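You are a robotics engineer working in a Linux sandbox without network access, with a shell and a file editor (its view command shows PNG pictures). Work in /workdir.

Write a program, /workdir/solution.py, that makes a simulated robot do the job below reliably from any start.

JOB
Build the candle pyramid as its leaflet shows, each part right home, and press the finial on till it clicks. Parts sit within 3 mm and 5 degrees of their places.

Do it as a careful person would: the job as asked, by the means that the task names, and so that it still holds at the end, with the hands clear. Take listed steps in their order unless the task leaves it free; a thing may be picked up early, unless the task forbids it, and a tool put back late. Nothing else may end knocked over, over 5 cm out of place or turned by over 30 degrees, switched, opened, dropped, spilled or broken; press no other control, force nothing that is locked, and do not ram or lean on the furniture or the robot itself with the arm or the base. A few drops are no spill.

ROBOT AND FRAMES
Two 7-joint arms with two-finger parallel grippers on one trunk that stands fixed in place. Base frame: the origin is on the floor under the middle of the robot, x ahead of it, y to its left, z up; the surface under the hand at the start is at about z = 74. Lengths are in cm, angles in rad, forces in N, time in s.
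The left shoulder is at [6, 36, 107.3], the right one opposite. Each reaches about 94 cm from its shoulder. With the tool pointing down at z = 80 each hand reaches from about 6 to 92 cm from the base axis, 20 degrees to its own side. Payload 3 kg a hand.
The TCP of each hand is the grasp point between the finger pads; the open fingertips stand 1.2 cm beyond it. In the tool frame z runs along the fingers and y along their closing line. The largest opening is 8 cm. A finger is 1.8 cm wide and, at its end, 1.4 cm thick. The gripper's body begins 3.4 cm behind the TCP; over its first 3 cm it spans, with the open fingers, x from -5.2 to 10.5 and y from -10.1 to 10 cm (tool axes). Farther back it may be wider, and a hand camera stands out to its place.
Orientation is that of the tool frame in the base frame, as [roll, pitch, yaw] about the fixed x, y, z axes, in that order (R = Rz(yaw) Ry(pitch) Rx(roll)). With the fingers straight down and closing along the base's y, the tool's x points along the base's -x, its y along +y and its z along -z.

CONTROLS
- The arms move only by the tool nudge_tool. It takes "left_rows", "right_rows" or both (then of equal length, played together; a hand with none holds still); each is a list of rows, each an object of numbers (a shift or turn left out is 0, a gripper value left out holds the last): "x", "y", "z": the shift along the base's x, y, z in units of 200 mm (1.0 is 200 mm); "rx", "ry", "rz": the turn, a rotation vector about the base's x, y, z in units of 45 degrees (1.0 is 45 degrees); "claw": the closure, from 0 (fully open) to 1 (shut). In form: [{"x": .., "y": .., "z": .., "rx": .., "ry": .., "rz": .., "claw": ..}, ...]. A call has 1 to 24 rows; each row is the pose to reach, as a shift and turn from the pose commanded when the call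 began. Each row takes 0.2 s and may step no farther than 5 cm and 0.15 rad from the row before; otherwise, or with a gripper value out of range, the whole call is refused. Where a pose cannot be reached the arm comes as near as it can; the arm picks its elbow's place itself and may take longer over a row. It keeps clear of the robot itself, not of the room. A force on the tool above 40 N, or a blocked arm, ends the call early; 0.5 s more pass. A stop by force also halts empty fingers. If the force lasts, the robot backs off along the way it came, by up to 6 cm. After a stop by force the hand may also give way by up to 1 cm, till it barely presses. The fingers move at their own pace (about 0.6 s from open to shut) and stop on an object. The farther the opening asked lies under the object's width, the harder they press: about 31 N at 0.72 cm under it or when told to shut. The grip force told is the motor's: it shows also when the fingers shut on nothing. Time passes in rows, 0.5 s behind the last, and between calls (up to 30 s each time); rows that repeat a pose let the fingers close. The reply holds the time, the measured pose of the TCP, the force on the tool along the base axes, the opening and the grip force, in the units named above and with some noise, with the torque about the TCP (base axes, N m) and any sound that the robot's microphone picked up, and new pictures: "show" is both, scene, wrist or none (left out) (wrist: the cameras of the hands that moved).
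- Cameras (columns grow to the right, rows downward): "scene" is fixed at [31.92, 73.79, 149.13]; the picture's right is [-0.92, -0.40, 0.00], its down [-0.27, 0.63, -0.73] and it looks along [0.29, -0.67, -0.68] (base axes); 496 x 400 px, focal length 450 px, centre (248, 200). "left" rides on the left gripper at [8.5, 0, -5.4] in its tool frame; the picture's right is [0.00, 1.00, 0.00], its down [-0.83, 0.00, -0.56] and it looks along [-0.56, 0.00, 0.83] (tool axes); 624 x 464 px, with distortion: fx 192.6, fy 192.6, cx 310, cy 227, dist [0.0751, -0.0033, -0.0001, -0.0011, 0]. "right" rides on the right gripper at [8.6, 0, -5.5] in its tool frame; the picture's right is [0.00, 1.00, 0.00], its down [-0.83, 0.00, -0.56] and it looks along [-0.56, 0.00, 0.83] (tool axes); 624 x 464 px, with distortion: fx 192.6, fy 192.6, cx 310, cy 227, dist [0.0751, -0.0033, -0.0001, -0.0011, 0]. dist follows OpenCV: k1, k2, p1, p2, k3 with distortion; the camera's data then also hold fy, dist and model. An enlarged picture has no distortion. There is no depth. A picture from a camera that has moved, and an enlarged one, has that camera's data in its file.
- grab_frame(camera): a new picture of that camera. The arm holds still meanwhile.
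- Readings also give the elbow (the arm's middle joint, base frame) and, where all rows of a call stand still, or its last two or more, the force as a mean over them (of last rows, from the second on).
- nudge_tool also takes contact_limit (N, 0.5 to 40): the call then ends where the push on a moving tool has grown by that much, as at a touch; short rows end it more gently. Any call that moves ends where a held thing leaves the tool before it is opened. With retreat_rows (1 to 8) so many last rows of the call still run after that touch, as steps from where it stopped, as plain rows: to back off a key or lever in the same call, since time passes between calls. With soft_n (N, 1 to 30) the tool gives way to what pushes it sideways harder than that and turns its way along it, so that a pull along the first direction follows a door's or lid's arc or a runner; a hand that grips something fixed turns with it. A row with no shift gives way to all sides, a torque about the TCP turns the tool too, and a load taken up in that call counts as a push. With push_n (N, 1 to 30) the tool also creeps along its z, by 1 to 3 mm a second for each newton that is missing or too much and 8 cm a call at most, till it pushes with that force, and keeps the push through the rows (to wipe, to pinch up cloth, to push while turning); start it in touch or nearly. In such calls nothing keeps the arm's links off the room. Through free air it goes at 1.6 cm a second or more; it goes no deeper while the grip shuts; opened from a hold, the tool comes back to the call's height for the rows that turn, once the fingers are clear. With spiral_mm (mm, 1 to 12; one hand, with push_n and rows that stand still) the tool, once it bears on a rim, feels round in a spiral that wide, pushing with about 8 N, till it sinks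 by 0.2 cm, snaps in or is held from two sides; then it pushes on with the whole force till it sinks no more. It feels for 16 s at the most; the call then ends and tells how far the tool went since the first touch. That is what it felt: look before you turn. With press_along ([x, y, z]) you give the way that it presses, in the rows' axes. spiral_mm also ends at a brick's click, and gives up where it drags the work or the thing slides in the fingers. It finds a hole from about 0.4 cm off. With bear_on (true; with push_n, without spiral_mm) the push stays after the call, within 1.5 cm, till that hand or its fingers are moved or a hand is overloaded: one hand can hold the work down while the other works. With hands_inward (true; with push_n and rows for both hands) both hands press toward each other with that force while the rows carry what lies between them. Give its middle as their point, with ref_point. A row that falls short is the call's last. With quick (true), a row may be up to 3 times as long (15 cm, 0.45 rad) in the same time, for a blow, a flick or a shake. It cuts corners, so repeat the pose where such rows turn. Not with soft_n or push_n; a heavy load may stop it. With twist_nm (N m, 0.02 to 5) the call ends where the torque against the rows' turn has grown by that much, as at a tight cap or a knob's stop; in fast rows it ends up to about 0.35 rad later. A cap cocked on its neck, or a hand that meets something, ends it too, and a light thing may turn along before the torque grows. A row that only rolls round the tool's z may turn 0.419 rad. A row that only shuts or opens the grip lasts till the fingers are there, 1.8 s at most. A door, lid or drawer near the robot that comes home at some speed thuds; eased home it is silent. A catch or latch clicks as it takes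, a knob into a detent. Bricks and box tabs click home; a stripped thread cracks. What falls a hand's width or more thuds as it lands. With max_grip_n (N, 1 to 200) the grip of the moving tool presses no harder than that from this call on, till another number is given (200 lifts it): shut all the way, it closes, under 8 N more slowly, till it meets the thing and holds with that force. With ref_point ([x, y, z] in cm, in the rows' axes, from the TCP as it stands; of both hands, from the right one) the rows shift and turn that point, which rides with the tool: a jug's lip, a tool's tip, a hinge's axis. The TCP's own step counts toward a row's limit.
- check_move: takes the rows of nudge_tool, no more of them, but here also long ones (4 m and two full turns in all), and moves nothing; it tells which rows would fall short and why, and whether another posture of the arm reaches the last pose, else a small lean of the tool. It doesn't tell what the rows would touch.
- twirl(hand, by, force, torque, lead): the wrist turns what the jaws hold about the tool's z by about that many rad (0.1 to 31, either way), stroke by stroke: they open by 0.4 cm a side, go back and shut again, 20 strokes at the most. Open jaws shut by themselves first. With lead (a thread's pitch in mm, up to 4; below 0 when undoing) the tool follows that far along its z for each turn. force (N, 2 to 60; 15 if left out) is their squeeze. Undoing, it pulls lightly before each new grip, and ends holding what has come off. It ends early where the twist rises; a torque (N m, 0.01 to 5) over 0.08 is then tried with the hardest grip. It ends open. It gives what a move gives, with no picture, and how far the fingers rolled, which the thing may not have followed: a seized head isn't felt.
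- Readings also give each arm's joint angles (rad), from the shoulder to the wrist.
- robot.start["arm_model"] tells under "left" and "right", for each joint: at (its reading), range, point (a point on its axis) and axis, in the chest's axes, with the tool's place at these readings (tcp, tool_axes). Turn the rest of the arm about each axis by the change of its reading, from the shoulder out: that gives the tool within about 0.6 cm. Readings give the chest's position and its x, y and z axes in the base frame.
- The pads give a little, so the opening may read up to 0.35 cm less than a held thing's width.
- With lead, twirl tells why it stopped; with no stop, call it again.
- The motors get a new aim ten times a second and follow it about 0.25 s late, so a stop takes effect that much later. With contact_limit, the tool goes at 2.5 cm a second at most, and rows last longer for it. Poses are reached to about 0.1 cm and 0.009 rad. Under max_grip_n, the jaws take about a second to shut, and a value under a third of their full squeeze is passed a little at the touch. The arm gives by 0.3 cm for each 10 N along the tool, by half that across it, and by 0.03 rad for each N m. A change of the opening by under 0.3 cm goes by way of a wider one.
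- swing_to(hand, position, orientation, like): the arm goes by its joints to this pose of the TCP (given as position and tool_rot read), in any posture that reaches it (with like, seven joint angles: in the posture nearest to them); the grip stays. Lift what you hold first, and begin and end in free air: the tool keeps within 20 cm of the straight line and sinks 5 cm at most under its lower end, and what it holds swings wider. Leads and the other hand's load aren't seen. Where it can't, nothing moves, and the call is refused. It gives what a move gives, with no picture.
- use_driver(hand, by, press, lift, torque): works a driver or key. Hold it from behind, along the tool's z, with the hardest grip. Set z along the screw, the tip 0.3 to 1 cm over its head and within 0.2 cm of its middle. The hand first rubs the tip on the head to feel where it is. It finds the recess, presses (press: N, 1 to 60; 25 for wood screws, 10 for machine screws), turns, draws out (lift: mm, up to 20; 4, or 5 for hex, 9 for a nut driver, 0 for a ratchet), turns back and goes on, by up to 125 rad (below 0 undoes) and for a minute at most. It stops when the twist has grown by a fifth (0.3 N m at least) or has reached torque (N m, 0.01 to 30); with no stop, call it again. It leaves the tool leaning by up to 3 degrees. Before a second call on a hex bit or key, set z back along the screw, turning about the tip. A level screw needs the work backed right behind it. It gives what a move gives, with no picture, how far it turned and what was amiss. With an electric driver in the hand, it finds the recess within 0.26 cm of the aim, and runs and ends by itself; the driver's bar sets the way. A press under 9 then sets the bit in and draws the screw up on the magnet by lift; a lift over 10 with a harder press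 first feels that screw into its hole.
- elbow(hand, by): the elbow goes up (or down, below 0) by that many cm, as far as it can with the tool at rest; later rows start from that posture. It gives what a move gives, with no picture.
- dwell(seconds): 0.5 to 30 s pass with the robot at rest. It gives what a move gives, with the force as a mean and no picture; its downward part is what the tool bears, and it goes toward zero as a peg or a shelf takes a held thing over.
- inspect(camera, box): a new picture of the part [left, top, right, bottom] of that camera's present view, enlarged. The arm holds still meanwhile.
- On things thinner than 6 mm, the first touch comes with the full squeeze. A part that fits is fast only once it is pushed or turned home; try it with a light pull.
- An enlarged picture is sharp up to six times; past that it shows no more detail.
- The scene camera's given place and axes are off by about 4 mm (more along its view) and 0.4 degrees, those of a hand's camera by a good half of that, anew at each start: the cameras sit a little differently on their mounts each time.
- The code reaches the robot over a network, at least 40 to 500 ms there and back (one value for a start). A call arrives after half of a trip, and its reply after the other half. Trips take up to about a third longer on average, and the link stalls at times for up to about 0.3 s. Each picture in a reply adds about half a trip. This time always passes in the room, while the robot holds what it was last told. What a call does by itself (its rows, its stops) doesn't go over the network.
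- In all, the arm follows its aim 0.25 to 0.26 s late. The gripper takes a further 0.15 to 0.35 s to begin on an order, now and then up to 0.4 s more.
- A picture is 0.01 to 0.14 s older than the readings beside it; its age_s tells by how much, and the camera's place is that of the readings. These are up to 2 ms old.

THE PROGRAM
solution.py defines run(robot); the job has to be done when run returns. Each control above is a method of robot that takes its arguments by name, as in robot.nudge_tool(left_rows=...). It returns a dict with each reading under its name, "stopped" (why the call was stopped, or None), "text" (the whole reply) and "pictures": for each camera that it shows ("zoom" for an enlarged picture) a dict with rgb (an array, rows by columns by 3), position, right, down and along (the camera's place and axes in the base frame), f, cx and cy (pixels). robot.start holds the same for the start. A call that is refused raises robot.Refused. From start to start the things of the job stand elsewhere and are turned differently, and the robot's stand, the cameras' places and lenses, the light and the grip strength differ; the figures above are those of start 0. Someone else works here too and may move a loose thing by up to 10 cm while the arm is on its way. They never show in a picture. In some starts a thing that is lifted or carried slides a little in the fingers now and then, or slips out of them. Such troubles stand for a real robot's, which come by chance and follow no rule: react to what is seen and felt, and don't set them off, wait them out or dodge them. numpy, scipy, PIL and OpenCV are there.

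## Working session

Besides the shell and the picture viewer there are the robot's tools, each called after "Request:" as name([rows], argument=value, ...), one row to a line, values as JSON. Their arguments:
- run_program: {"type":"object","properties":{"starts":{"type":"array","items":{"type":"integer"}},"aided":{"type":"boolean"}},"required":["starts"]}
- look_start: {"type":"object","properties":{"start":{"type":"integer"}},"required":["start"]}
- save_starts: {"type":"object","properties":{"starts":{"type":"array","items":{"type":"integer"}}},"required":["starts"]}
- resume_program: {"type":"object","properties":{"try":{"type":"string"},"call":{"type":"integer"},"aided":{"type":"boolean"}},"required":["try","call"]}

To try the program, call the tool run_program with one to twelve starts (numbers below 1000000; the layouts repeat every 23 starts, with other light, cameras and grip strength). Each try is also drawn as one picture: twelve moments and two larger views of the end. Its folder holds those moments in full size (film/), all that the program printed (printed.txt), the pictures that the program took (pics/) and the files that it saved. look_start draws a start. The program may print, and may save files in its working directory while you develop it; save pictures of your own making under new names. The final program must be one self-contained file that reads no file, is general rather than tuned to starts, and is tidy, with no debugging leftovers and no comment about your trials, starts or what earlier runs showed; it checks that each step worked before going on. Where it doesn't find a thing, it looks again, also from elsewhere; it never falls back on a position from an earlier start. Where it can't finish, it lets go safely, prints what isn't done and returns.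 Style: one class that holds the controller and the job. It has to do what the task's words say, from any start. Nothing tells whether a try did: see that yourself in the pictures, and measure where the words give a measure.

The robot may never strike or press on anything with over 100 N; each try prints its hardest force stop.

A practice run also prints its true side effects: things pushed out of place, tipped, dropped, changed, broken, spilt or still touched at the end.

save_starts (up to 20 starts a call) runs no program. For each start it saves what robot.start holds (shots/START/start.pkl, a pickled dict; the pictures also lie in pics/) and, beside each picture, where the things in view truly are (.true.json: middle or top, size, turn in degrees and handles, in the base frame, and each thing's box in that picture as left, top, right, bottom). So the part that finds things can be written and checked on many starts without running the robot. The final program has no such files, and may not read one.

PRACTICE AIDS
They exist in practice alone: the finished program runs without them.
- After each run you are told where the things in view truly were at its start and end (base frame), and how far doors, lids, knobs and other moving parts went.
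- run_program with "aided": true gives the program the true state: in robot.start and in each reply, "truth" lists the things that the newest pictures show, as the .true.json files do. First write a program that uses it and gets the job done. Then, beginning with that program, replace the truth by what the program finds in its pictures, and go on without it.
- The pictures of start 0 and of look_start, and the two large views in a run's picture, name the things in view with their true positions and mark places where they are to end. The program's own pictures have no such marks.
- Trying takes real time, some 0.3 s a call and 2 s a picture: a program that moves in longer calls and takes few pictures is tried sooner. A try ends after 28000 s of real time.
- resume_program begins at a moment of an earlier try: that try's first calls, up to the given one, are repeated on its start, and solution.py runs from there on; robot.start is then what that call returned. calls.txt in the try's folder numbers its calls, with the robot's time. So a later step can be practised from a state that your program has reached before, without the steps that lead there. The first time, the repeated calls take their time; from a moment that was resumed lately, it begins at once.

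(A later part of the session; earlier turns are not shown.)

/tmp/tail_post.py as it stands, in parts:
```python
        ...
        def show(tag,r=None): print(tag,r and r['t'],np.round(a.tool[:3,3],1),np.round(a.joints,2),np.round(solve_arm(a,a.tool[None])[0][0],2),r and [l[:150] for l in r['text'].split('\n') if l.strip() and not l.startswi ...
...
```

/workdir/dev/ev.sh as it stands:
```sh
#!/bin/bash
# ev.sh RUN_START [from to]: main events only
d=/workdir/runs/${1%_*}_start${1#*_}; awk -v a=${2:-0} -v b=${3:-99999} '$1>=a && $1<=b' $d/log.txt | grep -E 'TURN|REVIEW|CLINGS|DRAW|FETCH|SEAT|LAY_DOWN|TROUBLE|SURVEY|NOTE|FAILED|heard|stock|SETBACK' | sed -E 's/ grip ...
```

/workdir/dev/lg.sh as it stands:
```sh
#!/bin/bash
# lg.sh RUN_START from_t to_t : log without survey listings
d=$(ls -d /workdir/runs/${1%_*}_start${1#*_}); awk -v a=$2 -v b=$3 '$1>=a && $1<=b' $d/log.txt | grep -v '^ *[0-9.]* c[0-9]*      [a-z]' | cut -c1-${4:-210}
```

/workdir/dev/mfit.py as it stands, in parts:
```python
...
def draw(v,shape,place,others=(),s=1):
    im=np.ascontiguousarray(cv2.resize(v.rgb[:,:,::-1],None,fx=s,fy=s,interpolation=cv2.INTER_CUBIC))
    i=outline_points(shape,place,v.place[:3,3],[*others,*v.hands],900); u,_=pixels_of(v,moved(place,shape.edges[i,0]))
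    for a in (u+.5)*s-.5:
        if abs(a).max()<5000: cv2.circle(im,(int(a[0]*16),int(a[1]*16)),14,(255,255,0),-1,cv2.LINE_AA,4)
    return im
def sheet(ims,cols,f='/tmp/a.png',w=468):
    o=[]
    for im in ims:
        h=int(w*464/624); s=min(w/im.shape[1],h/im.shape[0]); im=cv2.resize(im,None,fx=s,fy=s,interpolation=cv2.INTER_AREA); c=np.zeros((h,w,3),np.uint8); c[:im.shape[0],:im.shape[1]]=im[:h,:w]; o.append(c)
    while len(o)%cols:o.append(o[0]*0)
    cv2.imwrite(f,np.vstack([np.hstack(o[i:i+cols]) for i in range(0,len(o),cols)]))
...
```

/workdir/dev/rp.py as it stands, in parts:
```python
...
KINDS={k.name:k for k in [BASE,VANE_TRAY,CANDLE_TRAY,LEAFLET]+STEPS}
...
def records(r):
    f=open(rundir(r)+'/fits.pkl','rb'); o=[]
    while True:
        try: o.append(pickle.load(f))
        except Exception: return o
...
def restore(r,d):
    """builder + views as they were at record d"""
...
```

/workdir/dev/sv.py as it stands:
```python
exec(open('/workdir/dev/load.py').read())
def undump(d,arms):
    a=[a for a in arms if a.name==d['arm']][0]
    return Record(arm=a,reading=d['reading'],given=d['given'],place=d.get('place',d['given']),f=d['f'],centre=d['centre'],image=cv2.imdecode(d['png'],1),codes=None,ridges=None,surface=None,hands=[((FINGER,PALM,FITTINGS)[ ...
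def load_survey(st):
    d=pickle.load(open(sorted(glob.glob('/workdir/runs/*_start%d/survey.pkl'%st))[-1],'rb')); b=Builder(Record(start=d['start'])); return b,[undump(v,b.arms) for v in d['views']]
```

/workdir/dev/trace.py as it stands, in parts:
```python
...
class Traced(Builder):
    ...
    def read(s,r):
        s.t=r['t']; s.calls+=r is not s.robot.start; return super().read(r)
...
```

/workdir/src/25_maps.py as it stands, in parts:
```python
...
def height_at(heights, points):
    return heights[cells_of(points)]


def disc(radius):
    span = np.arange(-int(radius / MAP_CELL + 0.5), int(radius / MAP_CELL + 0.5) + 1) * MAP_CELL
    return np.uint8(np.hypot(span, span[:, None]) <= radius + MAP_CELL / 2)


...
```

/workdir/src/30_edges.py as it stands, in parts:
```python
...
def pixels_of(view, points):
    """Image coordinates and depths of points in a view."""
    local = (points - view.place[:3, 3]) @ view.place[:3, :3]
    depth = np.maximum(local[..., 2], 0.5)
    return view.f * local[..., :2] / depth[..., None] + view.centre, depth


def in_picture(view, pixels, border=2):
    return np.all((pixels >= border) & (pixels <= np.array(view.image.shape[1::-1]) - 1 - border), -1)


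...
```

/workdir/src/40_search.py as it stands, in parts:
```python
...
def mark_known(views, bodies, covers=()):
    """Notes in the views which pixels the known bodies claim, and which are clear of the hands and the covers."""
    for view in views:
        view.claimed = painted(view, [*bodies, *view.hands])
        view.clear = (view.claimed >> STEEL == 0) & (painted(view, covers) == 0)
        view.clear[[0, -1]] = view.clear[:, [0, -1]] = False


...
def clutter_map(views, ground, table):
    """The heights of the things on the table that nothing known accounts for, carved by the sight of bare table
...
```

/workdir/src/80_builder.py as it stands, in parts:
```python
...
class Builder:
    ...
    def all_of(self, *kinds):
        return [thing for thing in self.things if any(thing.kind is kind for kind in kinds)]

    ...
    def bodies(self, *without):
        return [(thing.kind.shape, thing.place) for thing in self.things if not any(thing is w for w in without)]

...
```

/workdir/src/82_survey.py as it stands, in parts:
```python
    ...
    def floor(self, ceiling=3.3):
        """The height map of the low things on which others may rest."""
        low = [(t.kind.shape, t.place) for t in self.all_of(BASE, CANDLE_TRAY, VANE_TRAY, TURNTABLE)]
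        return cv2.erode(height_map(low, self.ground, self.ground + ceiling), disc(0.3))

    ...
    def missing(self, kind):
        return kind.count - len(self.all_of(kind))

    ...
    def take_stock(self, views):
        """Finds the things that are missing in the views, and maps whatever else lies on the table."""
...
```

```bash
cd /workdir; dev/lg.sh 021_55 810 870 230; grep -c push_n runs/021*/log.txt
```

```text
 810.0 c496    bring () rest [0.09 0.06 0.02] 0.9 deg
 810.0 c498   spin hub 0.0
 810.0 c498   fit#162 hub seated OK ['0.66/0.74'] [0.79 0.38] sh 1.0 d [0.01 0.02 0.03] [-0.  -0.1  0.1] (66.01 5.01 90.62 | 0.4 2.0 -106.3)
 810.0 c498   fit#163 vane held OK ['0.66/0.70'] [0.65 0.8 ] sh 1.6 d [-0.04 -0.03 -0.02] [ 0.6  0.2 -0.2] (64.05 4.43 94.24 | -1.4 1.2 -166.9)
 811.3 c499    bring () rest [0.01 0.   0.  ] 0.7 deg
 815.0 c500    cmd r 14 {'contact_limit': 5} (61.96 3.98 93.51 | 177.3 7.9 -166.4) F [0.2, -0.1, 1.9] w 1.12 45.2 TOUCH 14 
 815.0 c500    bring (0.14, inf) rest [ 0.01 -0.01  0.32] 0.7 deg
 816.3 c501    cmd r 2 {} (61.96 3.98 93.50 | 177.3 7.9 -166.4) F [-0.1, 0.5, 0.5] w 2.3 0.1
 819.3 c505   spin hub -2.0
 819.3 c505   fit#164 hub seated OK ['0.67/0.74'] [0.75 0.74] sh 1.6 d [-0.01 -0.01 -0.01] [-0.3 -0.4 -0.9] (66.00 5.00 90.61 | 0.9 1.9 -107.2)
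 819.3 c505   fit#165 vane loose OK ['0.69/0.71'] [0.67 0.77] sh 2.2 d [-0.03  0.01  0.07] [ 0.7 -3.2 -0.1] (63.98 4.52 92.42 | -1.1 5.0 -167.3)
 819.3 c505   NOTE vane 5 off [0. 0. 0.] 0.0 deg
 819.3 c505 FETCH vane right cost 2.0 seat 2  grip (2.18 -0.00 1.32 | 180.0 6.0 -0.0) skew 0.00 asp  | -4.0 0.0 0.0) goal (67.91 5.39 92.47 | 1.2 -1.7 12.8) cpu 129
 824.9 c506    travel right (71.85 -14.76 85.13 | 176.3 8.7 -90.4) [ 0.4  0.7 -0.1  1.6  0.3  0.9 -1.5] planned [ 0.2  0.7  0.1  1.6  0.2  0.9 -1.4]
 824.9 c507   fit#166 vane loose OK ['0.78/0.81'] [0.81] sh 1.3 d [-0.13  0.02  0.04] [0.4 0.3 0.2] (71.66 -12.48 76.84 | -0.3 3.4 -89.8)
 828.2 c510   fit#167 vane loose OK ['0.78/0.81'] [0.81] sh 1.1 d [ 0.   -0.01  0.  ] [-0.3  0.5  0.3] (71.67 -12.49 76.84 | -0.8 3.1 -89.5)
 833.6 c513    cmd r 2 {} (71.78 -14.74 78.02 | 175.2 9.0 -90.1) F [0.6, 0.6, -0.1] w 1.11 45.0
 835.4 c515   fit#168 vane held OK ['0.72/0.78'] [0.78] sh 1.0 d [0.01 0.02 0.11] [ 0.8  0.3 -0.3] (71.61 -12.47 80.42 | -5.0 3.8 -89.8)
 835.4 c515 SEAT vane right cost 1.2 seat 1  grip (2.19 0.00 1.22 | -179.7 5.2 0.3) skew 0.00 asp | 0.0 0.0 0.0) goal (67.32 3.48 92.40 | 2.1 0.2 -47.2) cpu 130
 840.0 c516    travel right (68.70 1.84 98.63 | -177.0 5.8 -46.7) [ 0.5  0.6 -0.   1.4  0.1  1.1 -1.9] planned [ 0.5  0.6  0.1  1.4  0.1  1.1 -1.8]
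 840.0 c516    post left True [ 9. 31. 12.] [ 0.1  0.5 -0.2  1.4  1.   1.3 -1.9]
 840.0 c518   fit#169 vane held OK ['0.09/0.15', '0.09/0.18', '0.10/0.20', '0.26/0.30', '0.33/0.38'] [0.09 0.24] sh 1.5 d [0.01 0.14 0.52] [22.  11.2  0.8] (67.26 3.63 97.96 | 10.1 24.3 -44.7)
 840.0 c520   spin hub -38.0
 840.0 c520   fit#170 hub seated FAILED ['0.01/0.07'] [0.06 0.08] sh 1.2 d [0. 0. 0.] [  0.9   1.  -38. ] (66.00 5.00 90.61 | -0.5 2.0 -145.2)
 840.0 c520 TROUBLE RuntimeError('the hub is not where it was expected')
 840.0 c520 SETBACK RuntimeError('the hub is not where it was expected')
 840.0 c520 LAY_DOWN vane right cost 11.8 seat None aside grip (1.81 0.02 1.57 | 173.2 -18.5 1.3) skew 0.00 asp | 0.0 0.0 0.0) goal (70.04 -22.53 76.03 | -16.0 8.0 -135.0) cpu 136
 850.4 c521    travel right (68.89 -24.23 80.32 | 157.0 -9.7 -128.6) [ 0.3  0.9 -0.3  1.4  0.4  1.3 -0.9] planned [ 0.1  0.9  0.   1.4  0.2  1.3 -0.8]
 851.8 c522    bring () rest [ 0.03 -0.01 -0.07] 0.6 deg
 854.9 c523    bring (0.2,) rest [0.04 0.02 0.26] 0.4 deg
 856.3 c524    cmd r 2 {} (68.95 -24.24 76.32 | 156.8 -10.0 -128.6) F [-0.1, 0.1, 0.6] w 2.32 0.0
 856.3 c525   CLINGS vane
 858.2 c526    cmd r 2 {} (68.97 -24.29 76.35 | 156.7 -9.8 -128.5) F [-0.9, 0.1, 3.3] w 1.1 45.2
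 859.6 c527    cmd r 2 {} (68.96 -24.33 76.27 | 156.8 -9.9 -128.6) F [0.5, -1.5, 1.2] w 2.32 0.1
 859.6 c528   CLINGS vane
 861.5 c529    cmd r 2 {} (68.96 -24.28 76.29 | 156.7 -9.9 -128.6) F [0.0, -0.4, -0.3] w 1.13 44.8
 863.1 c530    cmd r 2 {} (68.96 -24.28 76.29 | 156.7 -9.9 -128.6) F [-0.5, 0.7, -0.2] w 2.3 0.0
 863.1 c531   CLINGS vane
 865.2 c532    cmd r 2 {} (69.01 -24.26 76.34 | 156.7 -9.8 -128.6) F [0.6, -0.2, 3.4] w 1.13 44.5
 866.6 c533    cmd r 2 {} (69.01 -24.30 76.26 | 156.8 -9.8 -128.6) F [-0.4, -0.4, 1.5] w 2.3 0.0
 869.4 c535   fit#171 vane loose OK ['0.36/0.44', '0.75/0.77'] [0.44] sh 1.4 d [ 0.3  -0.21 -0.89] [-0.6  0.2 -2.6] (70.19 -22.62 75.24 | -36.7 7.4 -137.5)
 869.4 c535 SURVEY
runs/021_start47/log.txt:0
runs/021_start52/log.txt:0
runs/021_start54/log.txt:0
runs/021_start55/log.txt:0
runs/021_start56/log.txt:1
runs/021_start60/log.txt:3
runs/021_start61/log.txt:3
runs/021_start62/log.txt:3
runs/021_start64/log.txt:0
runs/021_start65/log.txt:3
```

View /workdir/runs/021_start55/film.png

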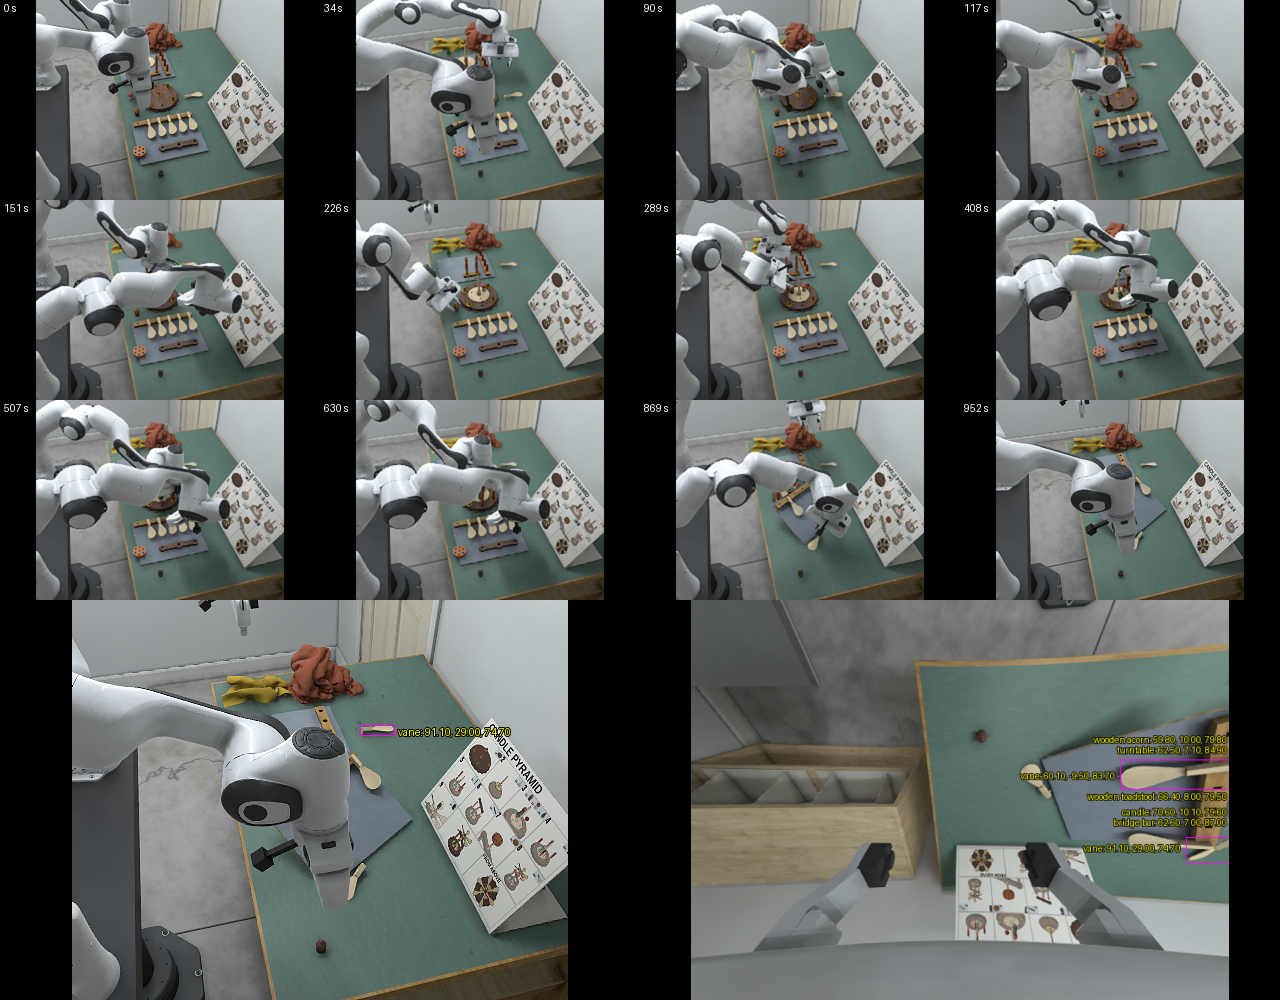

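```bash
cd /workdir; dev/ev.sh 021_47 | tail -22; echo; dev/ev.sh 021_54 | tail -16
```

```text
 273.1 SETBACK ('the toadstool slipped out of the fingers')
 275.5 SURVEY
 328.3 REVIEW
 328.3   fit#74 leaflet loose FAILED ['0.30/0.37', '0.29/0.36'] [0.11 0.57 0.55 0.09 0.66] sh 2.0 d [0. 0. 0.] [ 0. -0.  0.] (107.
 328.3 stock#93 missing ['toadstool']
 344.5 TURN right -135 cost 5.4
 374.4 FETCH fir tree left cost 2.4 seat 0  goal (67.21 13.68 77.13 | -0.0 0.0 -91.4)
 391.0 SEAT fir tree left cost 1.3 seat 0  goal (67.21 13.68 77.13 | -0.0 0.0 -91.4)
 428.3   NOTE fir tree 0 off [ 0.01 -0.02  0.04] 0.6 deg
 428.3 SETBACK ('no toadstool is in sight')
 434.0 SURVEY
 481.2 REVIEW
 481.2 stock#128 missing ['toadstool']
 490.7 SETBACK ('no toadstool is in sight')
 493.9 SURVEY
 537.8 REVIEW
 537.8 stock#151 missing ['toadstool']
 548.3 SETBACK ('no toadstool is in sight')
 551.3 SURVEY
 602.7 REVIEW
 602.7 stock#174 missing ['toadstool']
 611.9 SETBACK ('no toadstool is in sight')

1166.0 FETCH finial right cost 6.5 seat 0  goal (58.27 5.97 92.38 | -1.8 -0.0 -178.1)
1185.1 TROUBLE ('the finial slipped out of the fingers')
1185.1 SETBACK ('the finial slipped out of the fingers')
1187.5 SURVEY
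1202.1    heard: thud
1226.2 REVIEW
1226.2 stock#225 missing ['finial']
1226.2 SETBACK ('no finial is in sight')
1232.7 SURVEY
1288.7 REVIEW
1288.7 stock#248 missing ['finial']
1288.7 SETBACK ('no finial is in sight')
1288.7 SURVEY
1345.6 REVIEW
1345.6 stock#271 missing ['finial']
1345.6 SETBACK ('no finial is in sight')
```

```bash
cd /workdir; dev/ev.sh 021_56 | grep -v -E 'NOTE (candle|pillar|acorn|fir|toad)' | tail -60
```

```text
 257.5 FETCH toadstool left cost 5.1 seat 0  goal (69.96 10.20 77.29 | 0.1 -0.0 -43.8)
 285.1 SEAT toadstool left cost 4.0 seat 0  goal (69.96 10.20 77.29 | 0.1 -0.0 -43.8)
 317.6 TURN left -135 cost 5.4
 346.9 FETCH fir tree left cost 2.4 seat 0  goal (64.84 13.90 77.29 | -0.0 0.1 -75.0)
 372.4 SEAT fir tree left cost 1.8 seat 0  goal (64.84 13.90 77.29 | -0.0 0.1 -75.0)
 404.4 FETCH candle left cost 0.3 seat 2  goal (72.48 15.60 76.53 | 0.0 -0.0 -15.0)
 432.1 SEAT candle left cost 0.0 seat 2  goal (72.48 15.60 76.53 | 0.0 -0.0 0.0)
 453.3 FETCH candle left cost 0.0 seat 0  goal (72.63 4.60 76.51 | -0.0 -0.0 165.1)
 480.3 SEAT candle left cost 0.0 seat 0  goal (72.63 4.60 76.51 | -0.0 -0.0 165.1)
 515.5 FETCH candle left cost 0.0 seat 1  goal (59.29 4.50 76.56 | -0.0 0.1 180.0)
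 540.7 SEAT candle left cost 0.0 seat 1  goal (59.29 4.50 76.56 | -0.0 -0.1 45.0)
 567.1 FETCH candle left cost 0.0 seat 3  goal (59.35 15.68 76.55 | -0.0 0.0 -180.0)
 595.5 SEAT candle left cost 0.0 seat 3  goal (59.35 15.68 76.55 | 0.0 -0.0 0.0)
 619.3 FETCH pillar left cost 0.0 seat 0  goal (66.02 2.35 74.96 | -0.0 -0.0 -45.0)
 647.0 SEAT pillar left cost 0.0 seat 0  goal (66.02 2.35 74.96 | 0.0 -0.0 -135.0)
 677.9 FETCH pillar left cost 0.2 seat 1  goal (65.91 17.83 74.99 | -0.0 -0.0 45.1)
 705.9 SEAT pillar left cost 0.0 seat 1  goal (65.91 17.83 74.99 | -0.0 -0.0 45.1)
 726.3 FETCH bridge bar right cost 1.6 seat 0  goal (65.93 10.14 87.33 | -0.0 -0.0 90.0)
 755.5 SEAT bridge bar right cost 1.2 seat 0  goal (65.93 10.14 87.33 | -0.0 -0.0 90.0)
 791.6   NOTE bridge bar 0 off [ 0.01 -0.06 -0.02] 0.3 deg
 791.6 FETCH hub right cost 1.4 seat 0  goal (66.07 10.15 90.60 | 0.0 -0.0 134.4)
 818.7 SEAT hub right cost 0.0 seat 0  goal (66.07 10.15 90.60 | 0.0 0.0 59.4)
 846.4   NOTE hub 0 off [-0.   -0.    0.02] 0.7 deg
 846.4 FETCH vane left cost 2.9 seat 3  goal (65.00 8.31 92.42 | -0.4 -0.3 -120.8)
 890.1 SEAT vane left cost 1.3 seat 5  goal (68.02 10.01 92.39 | -0.0 0.5 -0.8)
 919.8   NOTE vane 5 off [0. 0. 0.] 0.0 deg
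 919.8 FETCH vane right cost 1.8 seat 2  goal (63.92 9.98 92.55 | 0.0 -1.7 -180.0)
 950.2 SEAT vane right cost 1.2 seat 3  goal (64.92 8.25 92.52 | -1.5 -0.9 -120.0)
 982.5   NOTE vane 3 off [0. 0. 0.] 0.0 deg
 982.5 FETCH vane right cost 2.8 seat 1  goal (65.02 11.73 92.50 | 0.3 -2.1 119.9)
1009.9 SEAT vane right cost 1.2 seat 2  goal (64.01 10.00 92.47 | -1.7 -1.3 179.9)
1032.7   NOTE vane 2 off [0. 0. 0.] 0.0 deg
1032.7 FETCH vane right cost 4.5 seat 4  goal (66.94 8.28 92.39 | 1.4 1.0 -59.4)
1059.9 SEAT vane right cost 1.2 seat 4  goal (66.94 8.28 92.39 | 1.4 1.0 -59.4)
1124.2   NOTE vane 4 off [0. 0. 0.] 0.0 deg
1124.2 FETCH vane left cost 25.2 seat 1  goal (64.90 11.75 92.48 | -0.8 -1.4 121.6)
1164.4 SEAT vane left cost 1.2 seat 1  goal (64.90 11.75 92.48 | -0.8 -1.4 121.6)
1172.7   fit#209 hub seated FAILED ['0.11/0.27'] [0.65 0.05] sh 0.4 d [0. 0. 0.] [-0.  0. -0.] (65.95 10.10 90.63 | 0.8 -1.4 61.6)
1172.7 TROUBLE ('the hub is not where it was expected')
1172.7 SETBACK ('the hub is not where it was expected')
1172.7 LAY_DOWN vane left cost 11.7 seat None aside goal (57.74 45.20 76.17 | -22.0 8.0 -90.0)
1196.2 SURVEY
1246.8 REVIEW
1246.8 stock#234 missing []
1246.8 FETCH vane left cost 4.4 seat 1  goal (64.95 11.86 92.37 | 0.0 -0.0 121.3)
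1274.9 SEAT vane left cost 4.0 seat 1  goal (64.95 11.86 92.37 | 0.0 -0.0 121.3)
1299.2   NOTE vane 1 off [0. 0. 0.] 0.0 deg
1299.2 SETBACK ('no grip brings the vane home')
1299.2 SURVEY
1375.9 REVIEW
1375.9 stock#267 missing []
1375.9 SETBACK ('no grip brings the vane home')
1408.7 SURVEY
1455.1 REVIEW
1455.1 stock#291 missing []
1455.1 SETBACK ('no grip brings the vane home')
1487.9 SURVEY
1542.5 REVIEW
1542.5 stock#315 missing []
1542.5 SETBACK ('no grip brings the vane home')
```

```bash
cd /workdir; dev/lg.sh 021_54 1160 1227 200 | grep -v 'fit#2[0-2][0-9] .* OK' | head -50; dev/lg.sh 021_47 215 276 200 | tail -32
```

```text
1161.3 c628    bring (0.14, inf) rest [0.   0.05 0.24] 0.5 deg
1162.8 c629    cmd l 2 {} (57.05 9.70 93.47 | -179.6 -15.5 106.4) F [0.0, -0.8, 0.2] w 2.35 0.1
1166.0 c633   spin hub 0.0
1166.0 c633   fit#199 hub seated OK ['0.29/0.36'] [0.38 0.33] sh 0.8 d [0.04 0.13 0.03] [-0.3 -0.4  0.3] (58.27 6.03 90.58 | 1.7 0.5 -13.1)
1166.0 c633   NOTE vane 2 off [0. 0. 0.] 0.0 deg
1166.0 c633 FETCH finial right cost 6.5 seat 0  grip (-0.37 0.00 2.75 | 180.0 30.0 180.0) skew 0.00 asp | 0.0 0.0 105.0) goal (58.27 5.97 92.38 | -1.8 -0.0 -178.1) cpu 205
1170.5 c634    travel right (64.37 -8.70 91.69 | 179.9 30.1 -64.6) [ 0.2  0.5  0.1  1.8  0.5  1.  -2. ] planned [ 0.2  0.5  0.1  1.8  0.6  1.  -2. ]
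1183.2 c641    cmd r 2 {} (64.38 -8.72 76.76 | -179.5 32.0 -66.1) F [-0.1, 0.7, 0.0] w 2.04 16.6
1185.1 c642 TROUBLE RuntimeError('the finial slipped out of the fingers')
1185.1 c642 SETBACK RuntimeError('the finial slipped out of the fingers')
1187.5 c643 SURVEY
1189.6 c644    travel left (51.25 19.75 106.95 | -179.8 0.5 128.7) [ 0.3 -0.2  0.   2.3  0.   1.  -0.6] planned [ 0.3 -0.2  0.   2.3  0.   1.  -0.6]
1192.4 c646    travel left (77.25 17.51 107.34 | -179.9 -0.2 128.4) [ 0.2  0.6  0.   1.1 -0.   1.4 -0.6] planned [ 0.2  0.6  0.   1.1 -0.   1.4 -0.6]
1195.5 c648    travel left (75.33 45.56 106.65 | -180.0 -0.1 128.3) [-0.1  0.5 -0.1  1.4  0.   1.3 -1.1] planned [-0.1  0.5 -0.   1.4  0.   1.3 -1. ]
1198.1 c650    travel left (51.34 49.45 106.95 | 179.8 -0.2 128.4) [-0.1 -0.2 -0.1  2.3 -0.   1.  -1.2] planned [-0.2 -0.2 -0.1  2.3 -0.   1.  -1.2]
1202.1 c652    cmd r 14 {} (51.30 -12.45 107.05 | -179.5 0.1 -128.6) F [-0.3, -0.7, -0.5] w 8.0 0.1 heard: thud
1202.1 c652    travel right (51.30 -12.45 107.05 | -179.5 0.1 -128.6) [ 0.4 -0.1  0.1  2.2  0.   1.  -0.4] planned [ 0.4 -0.1  0.   2.2 -0.   1.  -0.4]
1205.0 c654    travel right (77.24 -10.50 107.12 | 179.8 -0.2 -128.3) [ 0.3  0.8  0.   0.9 -0.   1.5 -0.6] planned [ 0.3  0.8  0.   0.9 -0.   1.5 -0.6]
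1208.1 c656    travel right (75.33 -38.25 106.89 | 179.8 0.0 -128.2) [ 0.   0.5 -0.1  1.4  0.   1.3 -1. ] planned [-0.   0.5 -0.   1.4  0.   1.3 -0.9]
1210.7 c658    travel right (51.25 -42.40 106.81 | -179.6 0.1 -128.8) [-0.  -0.3 -0.1  2.4 -0.   1.  -1. ] planned [-0.1 -0.3 -0.   2.4 -0.   1.  -1. ]
1215.1 c660    travel left (70.98 5.92 99.66 | -179.9 36.4 51.2) [ 0.1  0.8  0.2  1.1  0.4  1.5 -2. ] planned [ 0.2  0.8  0.1  1.1  0.5  1.5 -2.1]
1215.1 c660    post left True [19.  8. 16.] [ 0.1  0.8  0.2  1.1  0.4  1.5 -2. ]
1218.8 c662    travel right (53.63 -17.69 97.95 | -179.7 50.2 -61.1) [ 0.2  0.2 -0.   2.1  0.8  1.4 -2.4] planned [ 0.1  0.2  0.   2.1  0.8  1.3 -2.4]
1218.8 c662    post right True [  0. -32.  12.] [ 0.2  0.2 -0.   2.1  0.8  1.4 -2.4]
1223.0 c665    straighten left 2.1 [ 0.2 -0.2  0.4  2.6  1.2  0.6 -1.7] [ 0.2 -0.2  0.4  2.6  1.2  0.6 -1.7]
1223.0 c665    travel left (46.31 11.03 99.64 | 179.9 36.6 106.4) [ 0.2 -0.2  0.4  2.6  1.2  0.6 -1.7] planned [ 0.5 -0.2 -0.   2.6  1.1  0.5 -1.7]
1223.0 c665    post left True [-15.  15.  16.] [ 0.2 -0.2  0.4  2.6  1.2  0.6 -1.7]
1226.2 c667    travel right (72.41 -1.80 96.38 | -180.0 50.5 -73.2) [ 0.3  0.8  0.   1.3  0.9  1.2 -2. ] planned [ 0.2  0.8  0.2  1.3  0.8  1.2 -1.9]
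1226.2 c667    post right True [ 17. -17.  10.] [ 0.3  0.8  0.   1.3  0.9  1.2 -2. ]
1226.2 c668 REVIEW
1226.2 c668   spin turntable 0.0
1226.2 c668   spin hub 0.0
1226.2 c668 stock#225 missing ['finial']
1226.2 c668     cal (0.15 0.23 -0.20 | -0.0 0.2 -0.3) [0. 0. 0.] [ 0.   -0.08 -0.  ]
1226.2 c668     cal (-0.13 0.03 -0.16 | -0.0 -0.2 0.1) [-0.02 -0.08  0.  ] [-0.02  0.03 -0.08]
1226.2 c668 SETBACK RuntimeError('no finial is in sight')
 239.3 c134   fit#53 candle loose OK ['0.60/0.70'] [0.   0.66 0.64 0.77 0.72] sh 2.3 d [0.04 0.13 0.02] [ 1.1 -0.7  0. ] (78.89 46.81 74.92 | -0.0 0.4 -3.1)
 239.3 c134   fit#54 candle loose OK ['0.61/0.73'] [0.   0.   0.66 0.79 0.73] sh 1.5 d [ 0.06  0.09 -0.04] [ 0.9 -0.3  0.4] (78.81 41.27 74.89 | 0.0 0.1 0.6)
 239.3 c134   fit#55 candle loose OK ['0.58/0.69'] [0.85 0.65 0.81 0.61 0.59] sh 2.9 d [0.02 0.11 0.04] [ 0.8 -0.4 -0.4] (78.62 35.80 74.94 | 0.2 0.1 0.8)
 239.3 c134   fit#56 pillar loose OK ['0.56/0.64'] [0.61 0.58 0.69 0.48 0.73] sh 3.6 d [-0.03  0.02  0.  ] [ 0.1  0.1 -1.3] (71.99 30.46 75.02 | 0.0 -0.0 -3.0)
 239.3 c134   fit#57 pillar loose OK ['0.57/0.65'] [0.71 0.74 0.6  0.67 0.56] sh 4.1 d [-0.03  0.03  0.01] [ 0.2  0.  -1.7] (66.00 30.63 75.03 | 0.0 -0.1 -2.5)
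 239.3 c134   fit#58 bridge bar loose OK ['0.69/0.76'] [0.83 0.85 0.66 0.76 0.75] sh 5.3 d [ 0.06  0.02 -0.03] [0.4 0.1 0. ] (70.70 -23.75 74.85 | 0.2 0.1 3.0)
 239.3 c134   fit#59 hub loose OK ['0.60/0.71'] [0.65 0.54 0.83 0.76 0.77] sh 5.2 d [ 0.05  0.01 -0.  ] [ 0.2 -0.   0. ] (57.04 -25.78 74.90 | -0.1 0.0 6.3)
 239.3 c134   fit#60 vane loose OK ['0.60/0.64'] [0.61 0.61 0.83 0.66 0.46] sh 4.8 d [-0.02  0.03  0.01] [-0.2  1.2  0.4] (61.61 -6.72 76.77 | -1.1 2.9 -86.6)
 239.3 c134   fit#61 vane loose OK ['0.70/0.72'] [0.73 0.82 0.73 0.6  0.69] sh 5.1 d [-0.03 -0.    0.05] [0.2 0.4 0.3] (71.98 -6.21 76.81 | -0.5 3.0 -86.6)
 239.3 c134   fit#62 vane loose OK ['0.72/0.74'] [0.81 0.68 0.83 0.74 0.64] sh 6.1 d [-0.02 -0.02  0.06] [0.5 0.6 0.4] (77.18 -5.95 76.82 | -0.1 3.3 -86.5)
 239.3 c134   fit#63 vane loose OK ['0.68/0.72'] [0.66 0.79 0.76 0.78 0.64] sh 5.0 d [ 0.02  0.02 -0.11] [-0.8  1.2  0.1] (56.46 -6.98 76.64 | -0.5 2.2 -86.9)
 239.3 c134   fit#64 vane loose OK ['0.66/0.68'] [0.66 0.79 0.72 0.67 0.57] sh 5.0 d [-0.05  0.01  0.02] [0.  1.5 0.4] (66.78 -6.47 76.78 | -1.0 3.0 -86.6)
 239.3 c134   fit#65 vane loose OK ['0.69/0.71'] [0.73 0.83 0.67 0.74 0.58] sh 4.6 d [-0.02  0.02  0.02] [-0.7  0.9  0.1] (51.23 -7.27 76.79 | 0.2 2.9 -86.7)
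 239.3 c134   fit#66 finial loose OK ['0.61/0.68'] [0.   0.7  0.64 0.68 0.7 ] sh 3.7 d [-0.06 -0.03  0.03] [-0.6  0.4  0.5] (72.42 -37.81 73.98 | 0.1 0.3 -9.4)
 239.3 c134 stock#67 missing []
 239.3 c134   sound [79. 47. 78.]
 247.6 c135    travel left (78.78 46.65 99.93 | 179.9 -0.1 -179.8) [-0.   0.7 -0.1  1.3  0.1  1.2 -0.2] planned [-0.2  0.7  0.1  1.3 -0.   1.2 -0.1]
 249.0 c138   sound [47. 50. 77.]
 252.5 c139    travel left (47.04 49.81 100.02 | 180.0 0.3 180.0) [-0.1 -0.3 -0.2  2.5 -0.1  0.8 -0.3] planned [-0.4 -0.2  0.1  2.5  0.   0.8 -0.3]
 253.8 c142     cal (-0.14 -0.01 -0.33 | -0.3 -0.3 -0.2) [0. 0. 0.] [-0.08  0.06  0.05]
 253.8 c142     cal (0.15 -0.08 0.08 | -0.1 0.0 -0.0) [-0.03  0.02 -0.02] [-0.02 -0.02  0.03]
 253.8 c142 FETCH toadstool right cost 2.2 seat 0  grip (-0.22 0.00 3.53 | 180.0 38.0 180.0) skew 0.00 asp | 0.0 0.0 90.0) goal (70.97 8.57 77.11 | 0.0 -0.0 118.8) cpu 50
 259.9 c143    travel right (49.71 17.05 84.60 | 179.8 37.6 -78.9) [ 0.8  0.6  0.   1.8  1.1  0.5 -1.9] planned [ 0.6  0.7  0.3  1.8  1.   0.5 -1.8]
 259.9 c144   fit#68 toadstool loose OK ['0.54/0.65', '0.45/0.54'] [0.65] sh 1.0 d [ 0.01  0.02 -0.02] [ 0.4  0.  -0.7] (49.67 17.23 74.03 | 0.3 0.0 10.4)
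 263.4 c147   fit#69 toadstool loose OK ['0.51/0.66', '0.49/0.63'] [0.66] sh 1.0 d [ 0.02 -0.   -0.01] [-0.4 -0.1  1.8] (49.69 17.23 74.02 | -0.1 0.0 12.2)
 268.6 c150    cmd r 2 {} (49.67 17.07 77.56 | -180.0 37.8 -78.1) F [-1.0, -0.3, 0.1] w 2.75 15.7
 270.4 c152   fit#70 toadstool held OK ['0.64/0.77'] [0.77] sh 0.9 d [-0.02 -0.08 -0.  ] [-0.   0.8  0. ] (49.65 17.25 77.59 | 0.8 0.0 101.9)
 270.4 c152 SEAT toadstool right cost 4.2 seat 0  grip (-0.07 0.02 3.54 | -179.0 37.8 -179.4) skew 0.00 asp | 0.0 0.0 0.0) goal (70.97 8.57 77.11 | 0.0 -0.0 118.8) cpu 51
 273.1 c153    cmd r 20 {} (51.86 4.62 82.83 | -178.8 41.6 -72.4) F [0.4, -0.6, -0.3] w 2.32 0.0 stopped in row 7 (right hand): the held thing left the tool; the commanded pose is now the measured one
 273.1 c153 TROUBLE RuntimeError('the toadstool slipped out of the fingers')
 273.1 c153 SETBACK RuntimeError('the toadstool slipped out of the fingers')
 275.5 c154 SURVEY
```

View /workdir/runs/021_start54/film.png

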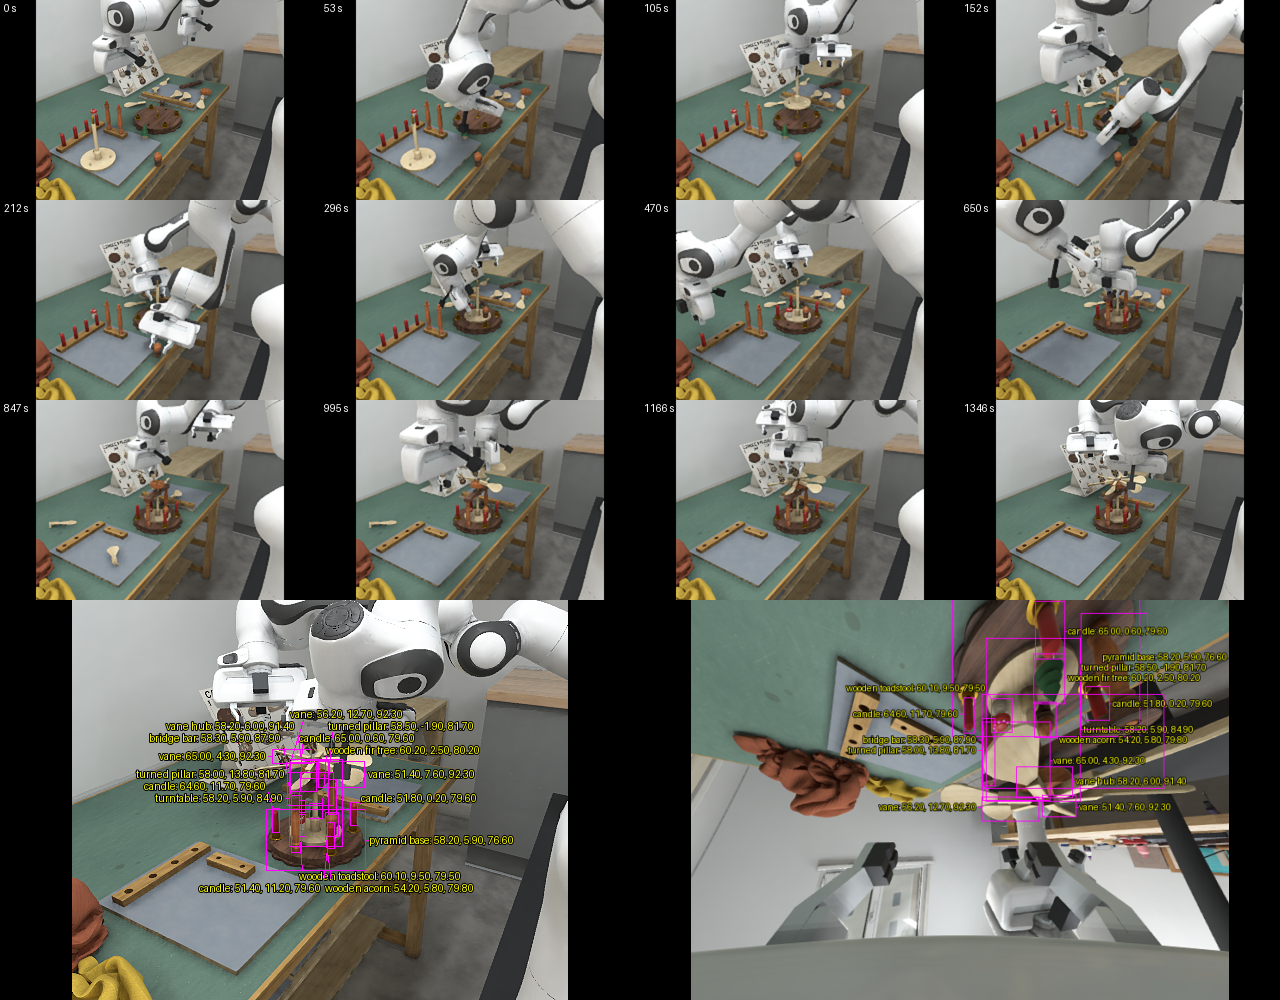

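```bash
cd /workdir; cat dev/rp.py dev/t_stock.py dev/load.py dev/pic.py dev/mock.py
```

```text
exec(open('/workdir/dev/load.py').read())
KINDS={k.name:k for k in [BASE,VANE_TRAY,CANDLE_TRAY,LEAFLET]+STEPS}
def rundir(r): return r if '/' in r else sorted(glob.glob('/workdir/runs/*_start%s'%r if '_' not in r else '/workdir/runs/%s_start%s'%tuple(r.split('_'))))[-1]
def records(r):
    f=open(rundir(r)+'/fits.pkl','rb'); o=[]
    while True:
        try: o.append(pickle.load(f))
        except Exception: return o
_st=pickle.load(open('/workdir/shots/0/start.pkl','rb'))
def restore(r,d):
    """builder + views as they were at record d"""
    b=Builder(Record(start=_st)); pics=sorted(glob.glob(rundir(r)+'/pics/*_zoom.png'),key=lambda p:int(os.path.basename(p).split('_')[0]))
    b.things=[Record(kind=KINDS[n],place=p,seat=s,aside=False) for n,p,s in d['things']]; b.ground=d['ground']
    for a,x in zip(b.arms,d['arms']):
        vars(a).update({k:x[k] for k in('tool','opening','joints','tone','correction','shift','bias')}); a.load=b.things[x['load'][0]] if x['load'] else None
        a.grip=x['grip'] and Record(tool=x['grip'][0],width=x['grip'][1],cost=0)
    vs=[Record(arm=b.arms[v['arm']=='right'],reading=v['reading'],given=v['given'],place=v['place'],f=v['f'],centre=v['centre'],codes=None,ridges=None,surface=None,index=v['index'],
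        image=cv2.GaussianBlur(cv2.imread(pics[v['index']])[:,:,::-1].copy(),(0,0),.8),hands=[((FINGER,PALM,FITTINGS)[k],p) for k,p in v['hands']]) for v in d['views']]
    mark_known(vs,[]); l=sorted(glob.glob(rundir(r)+'/lay*.pkl'))
    if l: x=pickle.load(open(l[0],'rb')); b.clutter=x['clutter']; b.table=x['table']
    return b,vs
if __name__=='__main__':
    r=sys.argv[1]; R=records(r); ims=[]
    for n in map(int,sys.argv[2:]):
        d=R[n]; b,vs=restore(r,d); t=b.things[d['thing']]; old=t.place; ok=b.refit(t,vs,d['about']); print(n,t.kind.name,ok,show(old),show(t.place))
        if len(vs)>3: vs=sorted(vs,key=lambda v:-v.f/pixels_of(v,old[:3,3])[1]*in_picture(v,pixels_of(v,old[:3,3])[0]))[:2]
        for v in vs:
            im=draw(v,[(t.kind.shape,old)],1,b.bodies(t),(0,0,255)); im=draw(v,[(t.kind.shape,t.place)],1,b.bodies(t),(255,255,0),im); cv2.putText(im,'%d %s'%(n,t.kind.name),(3,20),0,.7,(0,255,255),2); ims.append(im)
    sheet(ims,min(4,len(ims)) if len(ims)>6 else min(3,len(ims)),w=468 if len(ims)>6 else 624)
exec(open('/workdir/dev/sv.py').read())
_jf=judged_fit; LOG=[]
def judged_fit(shape,*a,**k):
    f=_jf(shape,*a,**k); LOG.append((shape,f)); return f
def stock(st,verbose=True):
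    b,vs=load_survey(st); near=vs[8:12]; vs=vs[:8]; t=time.process_time(); LOG.clear()
    for a in b.arms: a.tone=table_tone([v for v in vs if v.arm is a])
    mark_known(vs,[]); b.table=table_cells(vs,74); b.search(BASE,vs,b.table); base=b.things[0]
    base.place=calibrate(b.arms,vs,base.place); c0=[np.r_[a.correction[:3,3],100*turn_of(a.correction)] for a in b.arms]
    b.take_stock(vs); t=time.process_time()-t
    o=[]
    for k in [BASE,VANE_TRAY,CANDLE_TRAY,LEAFLET]+STEPS:
        mine=[f for s,f in LOG if s is k.shape]; th=b.all_of(k)
        got=[f.score for f in mine if any(f.place is x.place for x in th)] or [max([f.score for f in mine],default=0)]
        false=[f.score for f in mine if all(length(moved(f.place,k.shape.middle)-moved(x.place,k.shape.middle))>1.5 for x in th)]
        o.append('%s%s %d/%d'%('!!!!' if b.missing(k) else '',k.name[:4],100*min(got),100*max(false,default=0)))
    print(st,'%.1fs'%t,*o,sep='|')
    if verbose:
        for v in near: v.place=shifted(v.given@v.arm.correction,v.arm.shift)
        B=calibrate(b.arms,vs+near,base.place)
        for a,c in zip(b.arms,c0): print('   ',c,np.r_[a.correction[:3,3],100*turn_of(a.correction)],a.shift,a.bias)
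        print('   ',show(base.place),show(B),np.array(fit_shape(BASE.shape,B,vs+near,[],.1,FLAT).qualities))
    return b,vs
def top(b):
    h=b.heights(); im=cv2.applyColorMap(np.uint8(np.clip(np.sqrt((h-74).clip(0))*55,0,255)),cv2.COLORMAP_VIRIDIS); im[~b.table]//=2; im[b.clutter>74.3,2]=255
    return im[60:380][::-1,::-1]
if __name__=='__main__':
    ims=[]
    for st in map(int,sys.argv[2:]):
        b,vs=stock(st,sys.argv[1]=='v'); ims.append(top(b)); pickle.dump(dict(things=[(t.kind.name,t.place) for t in b.things],clutter=b.clutter,table=b.table),open('/workdir/dev/lay%d.pkl'%(st%23),'wb'))
    while len(ims)%3: ims.append(ims[0]*0)
    cv2.imwrite('/tmp/a.png',np.vstack([np.hstack(ims[i:i+3]) for i in range(0,len(ims),3)]))
import glob,pickle,time,sys,os
_src=''.join(open(_f).read() for _f in sorted(glob.glob('/workdir/src/*.py'))); _f='/tmp/all_%d.py'%(hash(_src)%1); open(_f,'w').write(_src); exec(compile(_src,_f,'exec'))
np.set_printoptions(suppress=True,precision=2,linewidth=170)
def P(x,y,z,yaw=0,roll=0,pitch=0):
    T=np.eye(4);T[:3,3]=x,y,z;T[:3,:3]=Rotation.from_euler('xyz',np.radians([roll,pitch,yaw])).as_matrix();return T
def show(T): return '(%.2f %.2f %.2f | %.1f %.1f %.1f)'%(*T[:3,3],*np.degrees(Rotation.from_matrix(T[:3,:3]).as_euler('xyz')))
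def draw(v,bodies,s=1,others=(),colour=(255,255,0),im=None):
    if im is None: im=np.ascontiguousarray(cv2.resize(v.image[:,:,::-1],None,fx=s,fy=s,interpolation=cv2.INTER_CUBIC))
    for shape,place in bodies:
        i=outline_points(shape,place,v.place[:3,3],[*others,*v.hands],700); u,_=pixels_of(v,moved(place,shape.edges[i,0]))
        for a in (u+.5)*s-.5:
            if abs(a).max()<5000: cv2.circle(im,(int(a[0]*16),int(a[1]*16)),11,colour,-1,cv2.LINE_AA,4)
    return im
def sheet(ims,cols,f='/tmp/a.png',w=468):
    o=[]
    for im in ims:
        h=int(w*464/624); s=min(w/im.shape[1],h/im.shape[0]); im=cv2.resize(im,None,fx=s,fy=s,interpolation=cv2.INTER_AREA if s<1 else cv2.INTER_CUBIC); c=np.zeros((h,w,3),np.uint8); c[:im.shape[0],:im.shape[1]]=im[:h,:w]; o.append(c)
    while len(o)%cols:o.append(o[0]*0)
    cv2.imwrite(f,np.vstack([np.hstack(o[i:i+cols]) for i in range(0,len(o),cols)]))
"""pic.py RUN call... : the pictures taken at these calls"""
exec(open('/workdir/dev/rp.py').read().split("if __name__")[0])
d=rundir(sys.argv[1]); pics=sorted(glob.glob(d+'/pics/*_zoom.png'),key=lambda p:int(os.path.basename(p).split('_')[0]))
calls=[int(l.split()[0].strip('.:')) for l in open(d+'/calls.txt') if 'inspect' in l]
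ims=[]
for c in map(int,sys.argv[2:]):
    k=int(np.argmin(np.abs(np.array(calls)-c))); im=cv2.imread(pics[k]); cv2.putText(im,'c%d'%calls[k],(3,20),0,.7,(0,255,255),2); ims.append(im)
sheet(ims,min(4,len(ims)) if len(ims)>3 else len(ims),w=400)
exec(open('/workdir/dev/load.py').read())
KINDS={k.name:k for k in [BASE,VANE_TRAY,CANDLE_TRAY,LEAFLET]+STEPS}
class Fake:
    Refused=ValueError
    def __init__(s,st):
        s.start=pickle.load(open(f'/workdir/shots/{st}/start.pkl','rb')); s.r=dict(s.start); s.arms={h:make_arm(h,s.start) for h in('left','right')}; s.t=0; s.width=1; s.bad=0; s.b=None
    def nudge_tool(s,left_rows=None,right_rows=None,**k):
        h='left' if left_rows else 'right'; rows=left_rows or right_rows; T=tool_pose(h,s.r); last=T; assert len(rows)<=24; Ns=[]
        for r in rows:
            N=shifted(T,20*np.array([r['x'],r['y'],r['z']]),np.pi/4*np.array([r['rx'],r['ry'],r['rz']])); assert length(N[:3,3]-last[:3,3])<=5 and turn_between(N,last)<=.15; last=N; Ns.append(N)
        q,c=solve_arm(s.arms[h],np.array(Ns)); s.bad+=np.isinf(c).sum()
        s.t+=.2*len(rows)+.8
        if 'claw' in r: s.r[h+'_width']=max(8*(1-r['claw']),s.width); s.r[h+'_gripper_force']=20
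        s.r[h+'_position']=N[:3,3]; s.r[h+'_tool_rot']=Rotation.from_matrix(N[:3,:3]).as_euler('xyz'); s.r[h+'_joint angles']=q[-1]; s.r['stopped']=None; s.r['text']=''; return s.r
    def elbow(s,**k): return s.r
class Mock(Builder):
    def clings(s,*a): return False
    def straighten(s,*a): pass
    def survey(s):
        if not s.things:
            d=pickle.load(open(f'/workdir/dev/lay{s.st}.pkl','rb')); s.things=[Record(kind=KINDS[n],place=p,seat=None,aside=False) for n,p in d['things']]; s.clutter=d['clutter']; s.table=d['table']; s.out=[]; s.ground=float(s.clutter.min())
        elif s.surveys==0: raise SystemError
    def snap(s,*a): return None
    def refit(s,t,*a):
        if s.holder(t): s.relocate(t,t.place)
        return True
    def find_spin(s,*a): pass
    def fetch(s,m):
        assert len(s.out)<34
        s.robot.width=m.grip.width-.05+.4*(m.thing.kind is VANE and turn_between(m.aspect,np.eye(4))>.4); s.out.append('%s%s%s%.0f'%(m.thing.kind.name[:3],m.arm.name[0].upper()+('/' if m.skew else '')+('D' if s.stands_fast(m.thing) and m.thing.kind is VANE and turn_between(m.aspect,np.eye(4))>.1 else ''),'*' if m.aside else '~' if m.seat is None else '',m.cost)); super().fetch(m)
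    def lay_down(s,m): super().lay_down(m); s.out[-1]+='v'; m.thing.place=m.rest; assert len(s.out)<34
    def turn(s,m): s.out.append('TURN%s%.0f(%.0f)'%(m.arm.name[0].upper(),np.degrees(m.angle),m.cost)); s.robot.width=1.15; super().turn(m); assert len(s.out)<34
    def side_views(s,*a): return []
    def take_post(s,*a):
        ok=super().take_post(*a)
        if not ok: s.out[-1]+='?'
        return ok
    def park(s,a): s.out[-1]+='p'; super().park(a)
if __name__=='__main__':
  for st in map(int,sys.argv[1:]):
    t=time.process_time(); b=Mock(Fake(st)); b.st=st
    try: b.build()
    except (SystemError,AssertionError): pass
    print(st,'cpu %.0f sim %.0f bad %d'%(time.process_time()-t,b.robot.t,b.robot.bad),*b.out,flush=True)
```

```bash
cd /workdir; export OMP_NUM_THREADS=1; cat > dev/t_miss.py <<'EOF'
"""t_miss.py RUN rec kind x y z : why a missing kind isn't found"""
exec(open('/workdir/dev/rp.py').read().split("if __name__")[0])
r=sys.argv[1]; d=records(r)[int(sys.argv[2])]; b,vs=restore(r,d); kind=KINDS[sys.argv[3]]; p=np.array(sys.argv[4:7],float)
_jf=judged_fit
def judged_fit(shape,start,*a,**k):
    f=_jf(shape,start,*a,**k)
    if shape is kind.shape: print('fit',show(start),show(f.place),'%.2f/%.2f'%(f.score,f.quality),np.round(f.qualities,2))
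    return f
mark_known(vs,b.bodies())
heaps = cv2.morphologyEx(np.uint8(clutter_map(vs, b.ground, b.table) > b.ground), cv2.MORPH_OPEN, disc(4.5)); print('heap',height_at(heaps,p),'floor',height_at(b.floor(),p))
b.take_stock(vs); print('missing',b.missing(kind))
ims=[]
for v in vs:
    u,z=pixels_of(v,p)
    if in_picture(v,u):
        h=int(v.f*5/z); x,y=u.astype(int); im=draw(v,[(t.kind.shape,t.place) for t in b.all_of(kind)]); im=im[max(y-h,0):y+h,max(x-h,0):x+h].copy(); print(v.index,h,v.clear[y,x],bin(v.claimed[y,x])); ims.append(im)
sheet(ims,4,w=350)
EOF
python dev/t_miss.py 021_47 93 toadstool 53.2 2.8 75.3
```

```text
heap 1 floor 73.98262601012932
missing 1
60 61 True 0b0
68 56 True 0b0
69 97 True 0b0
70 78 True 0b0
```

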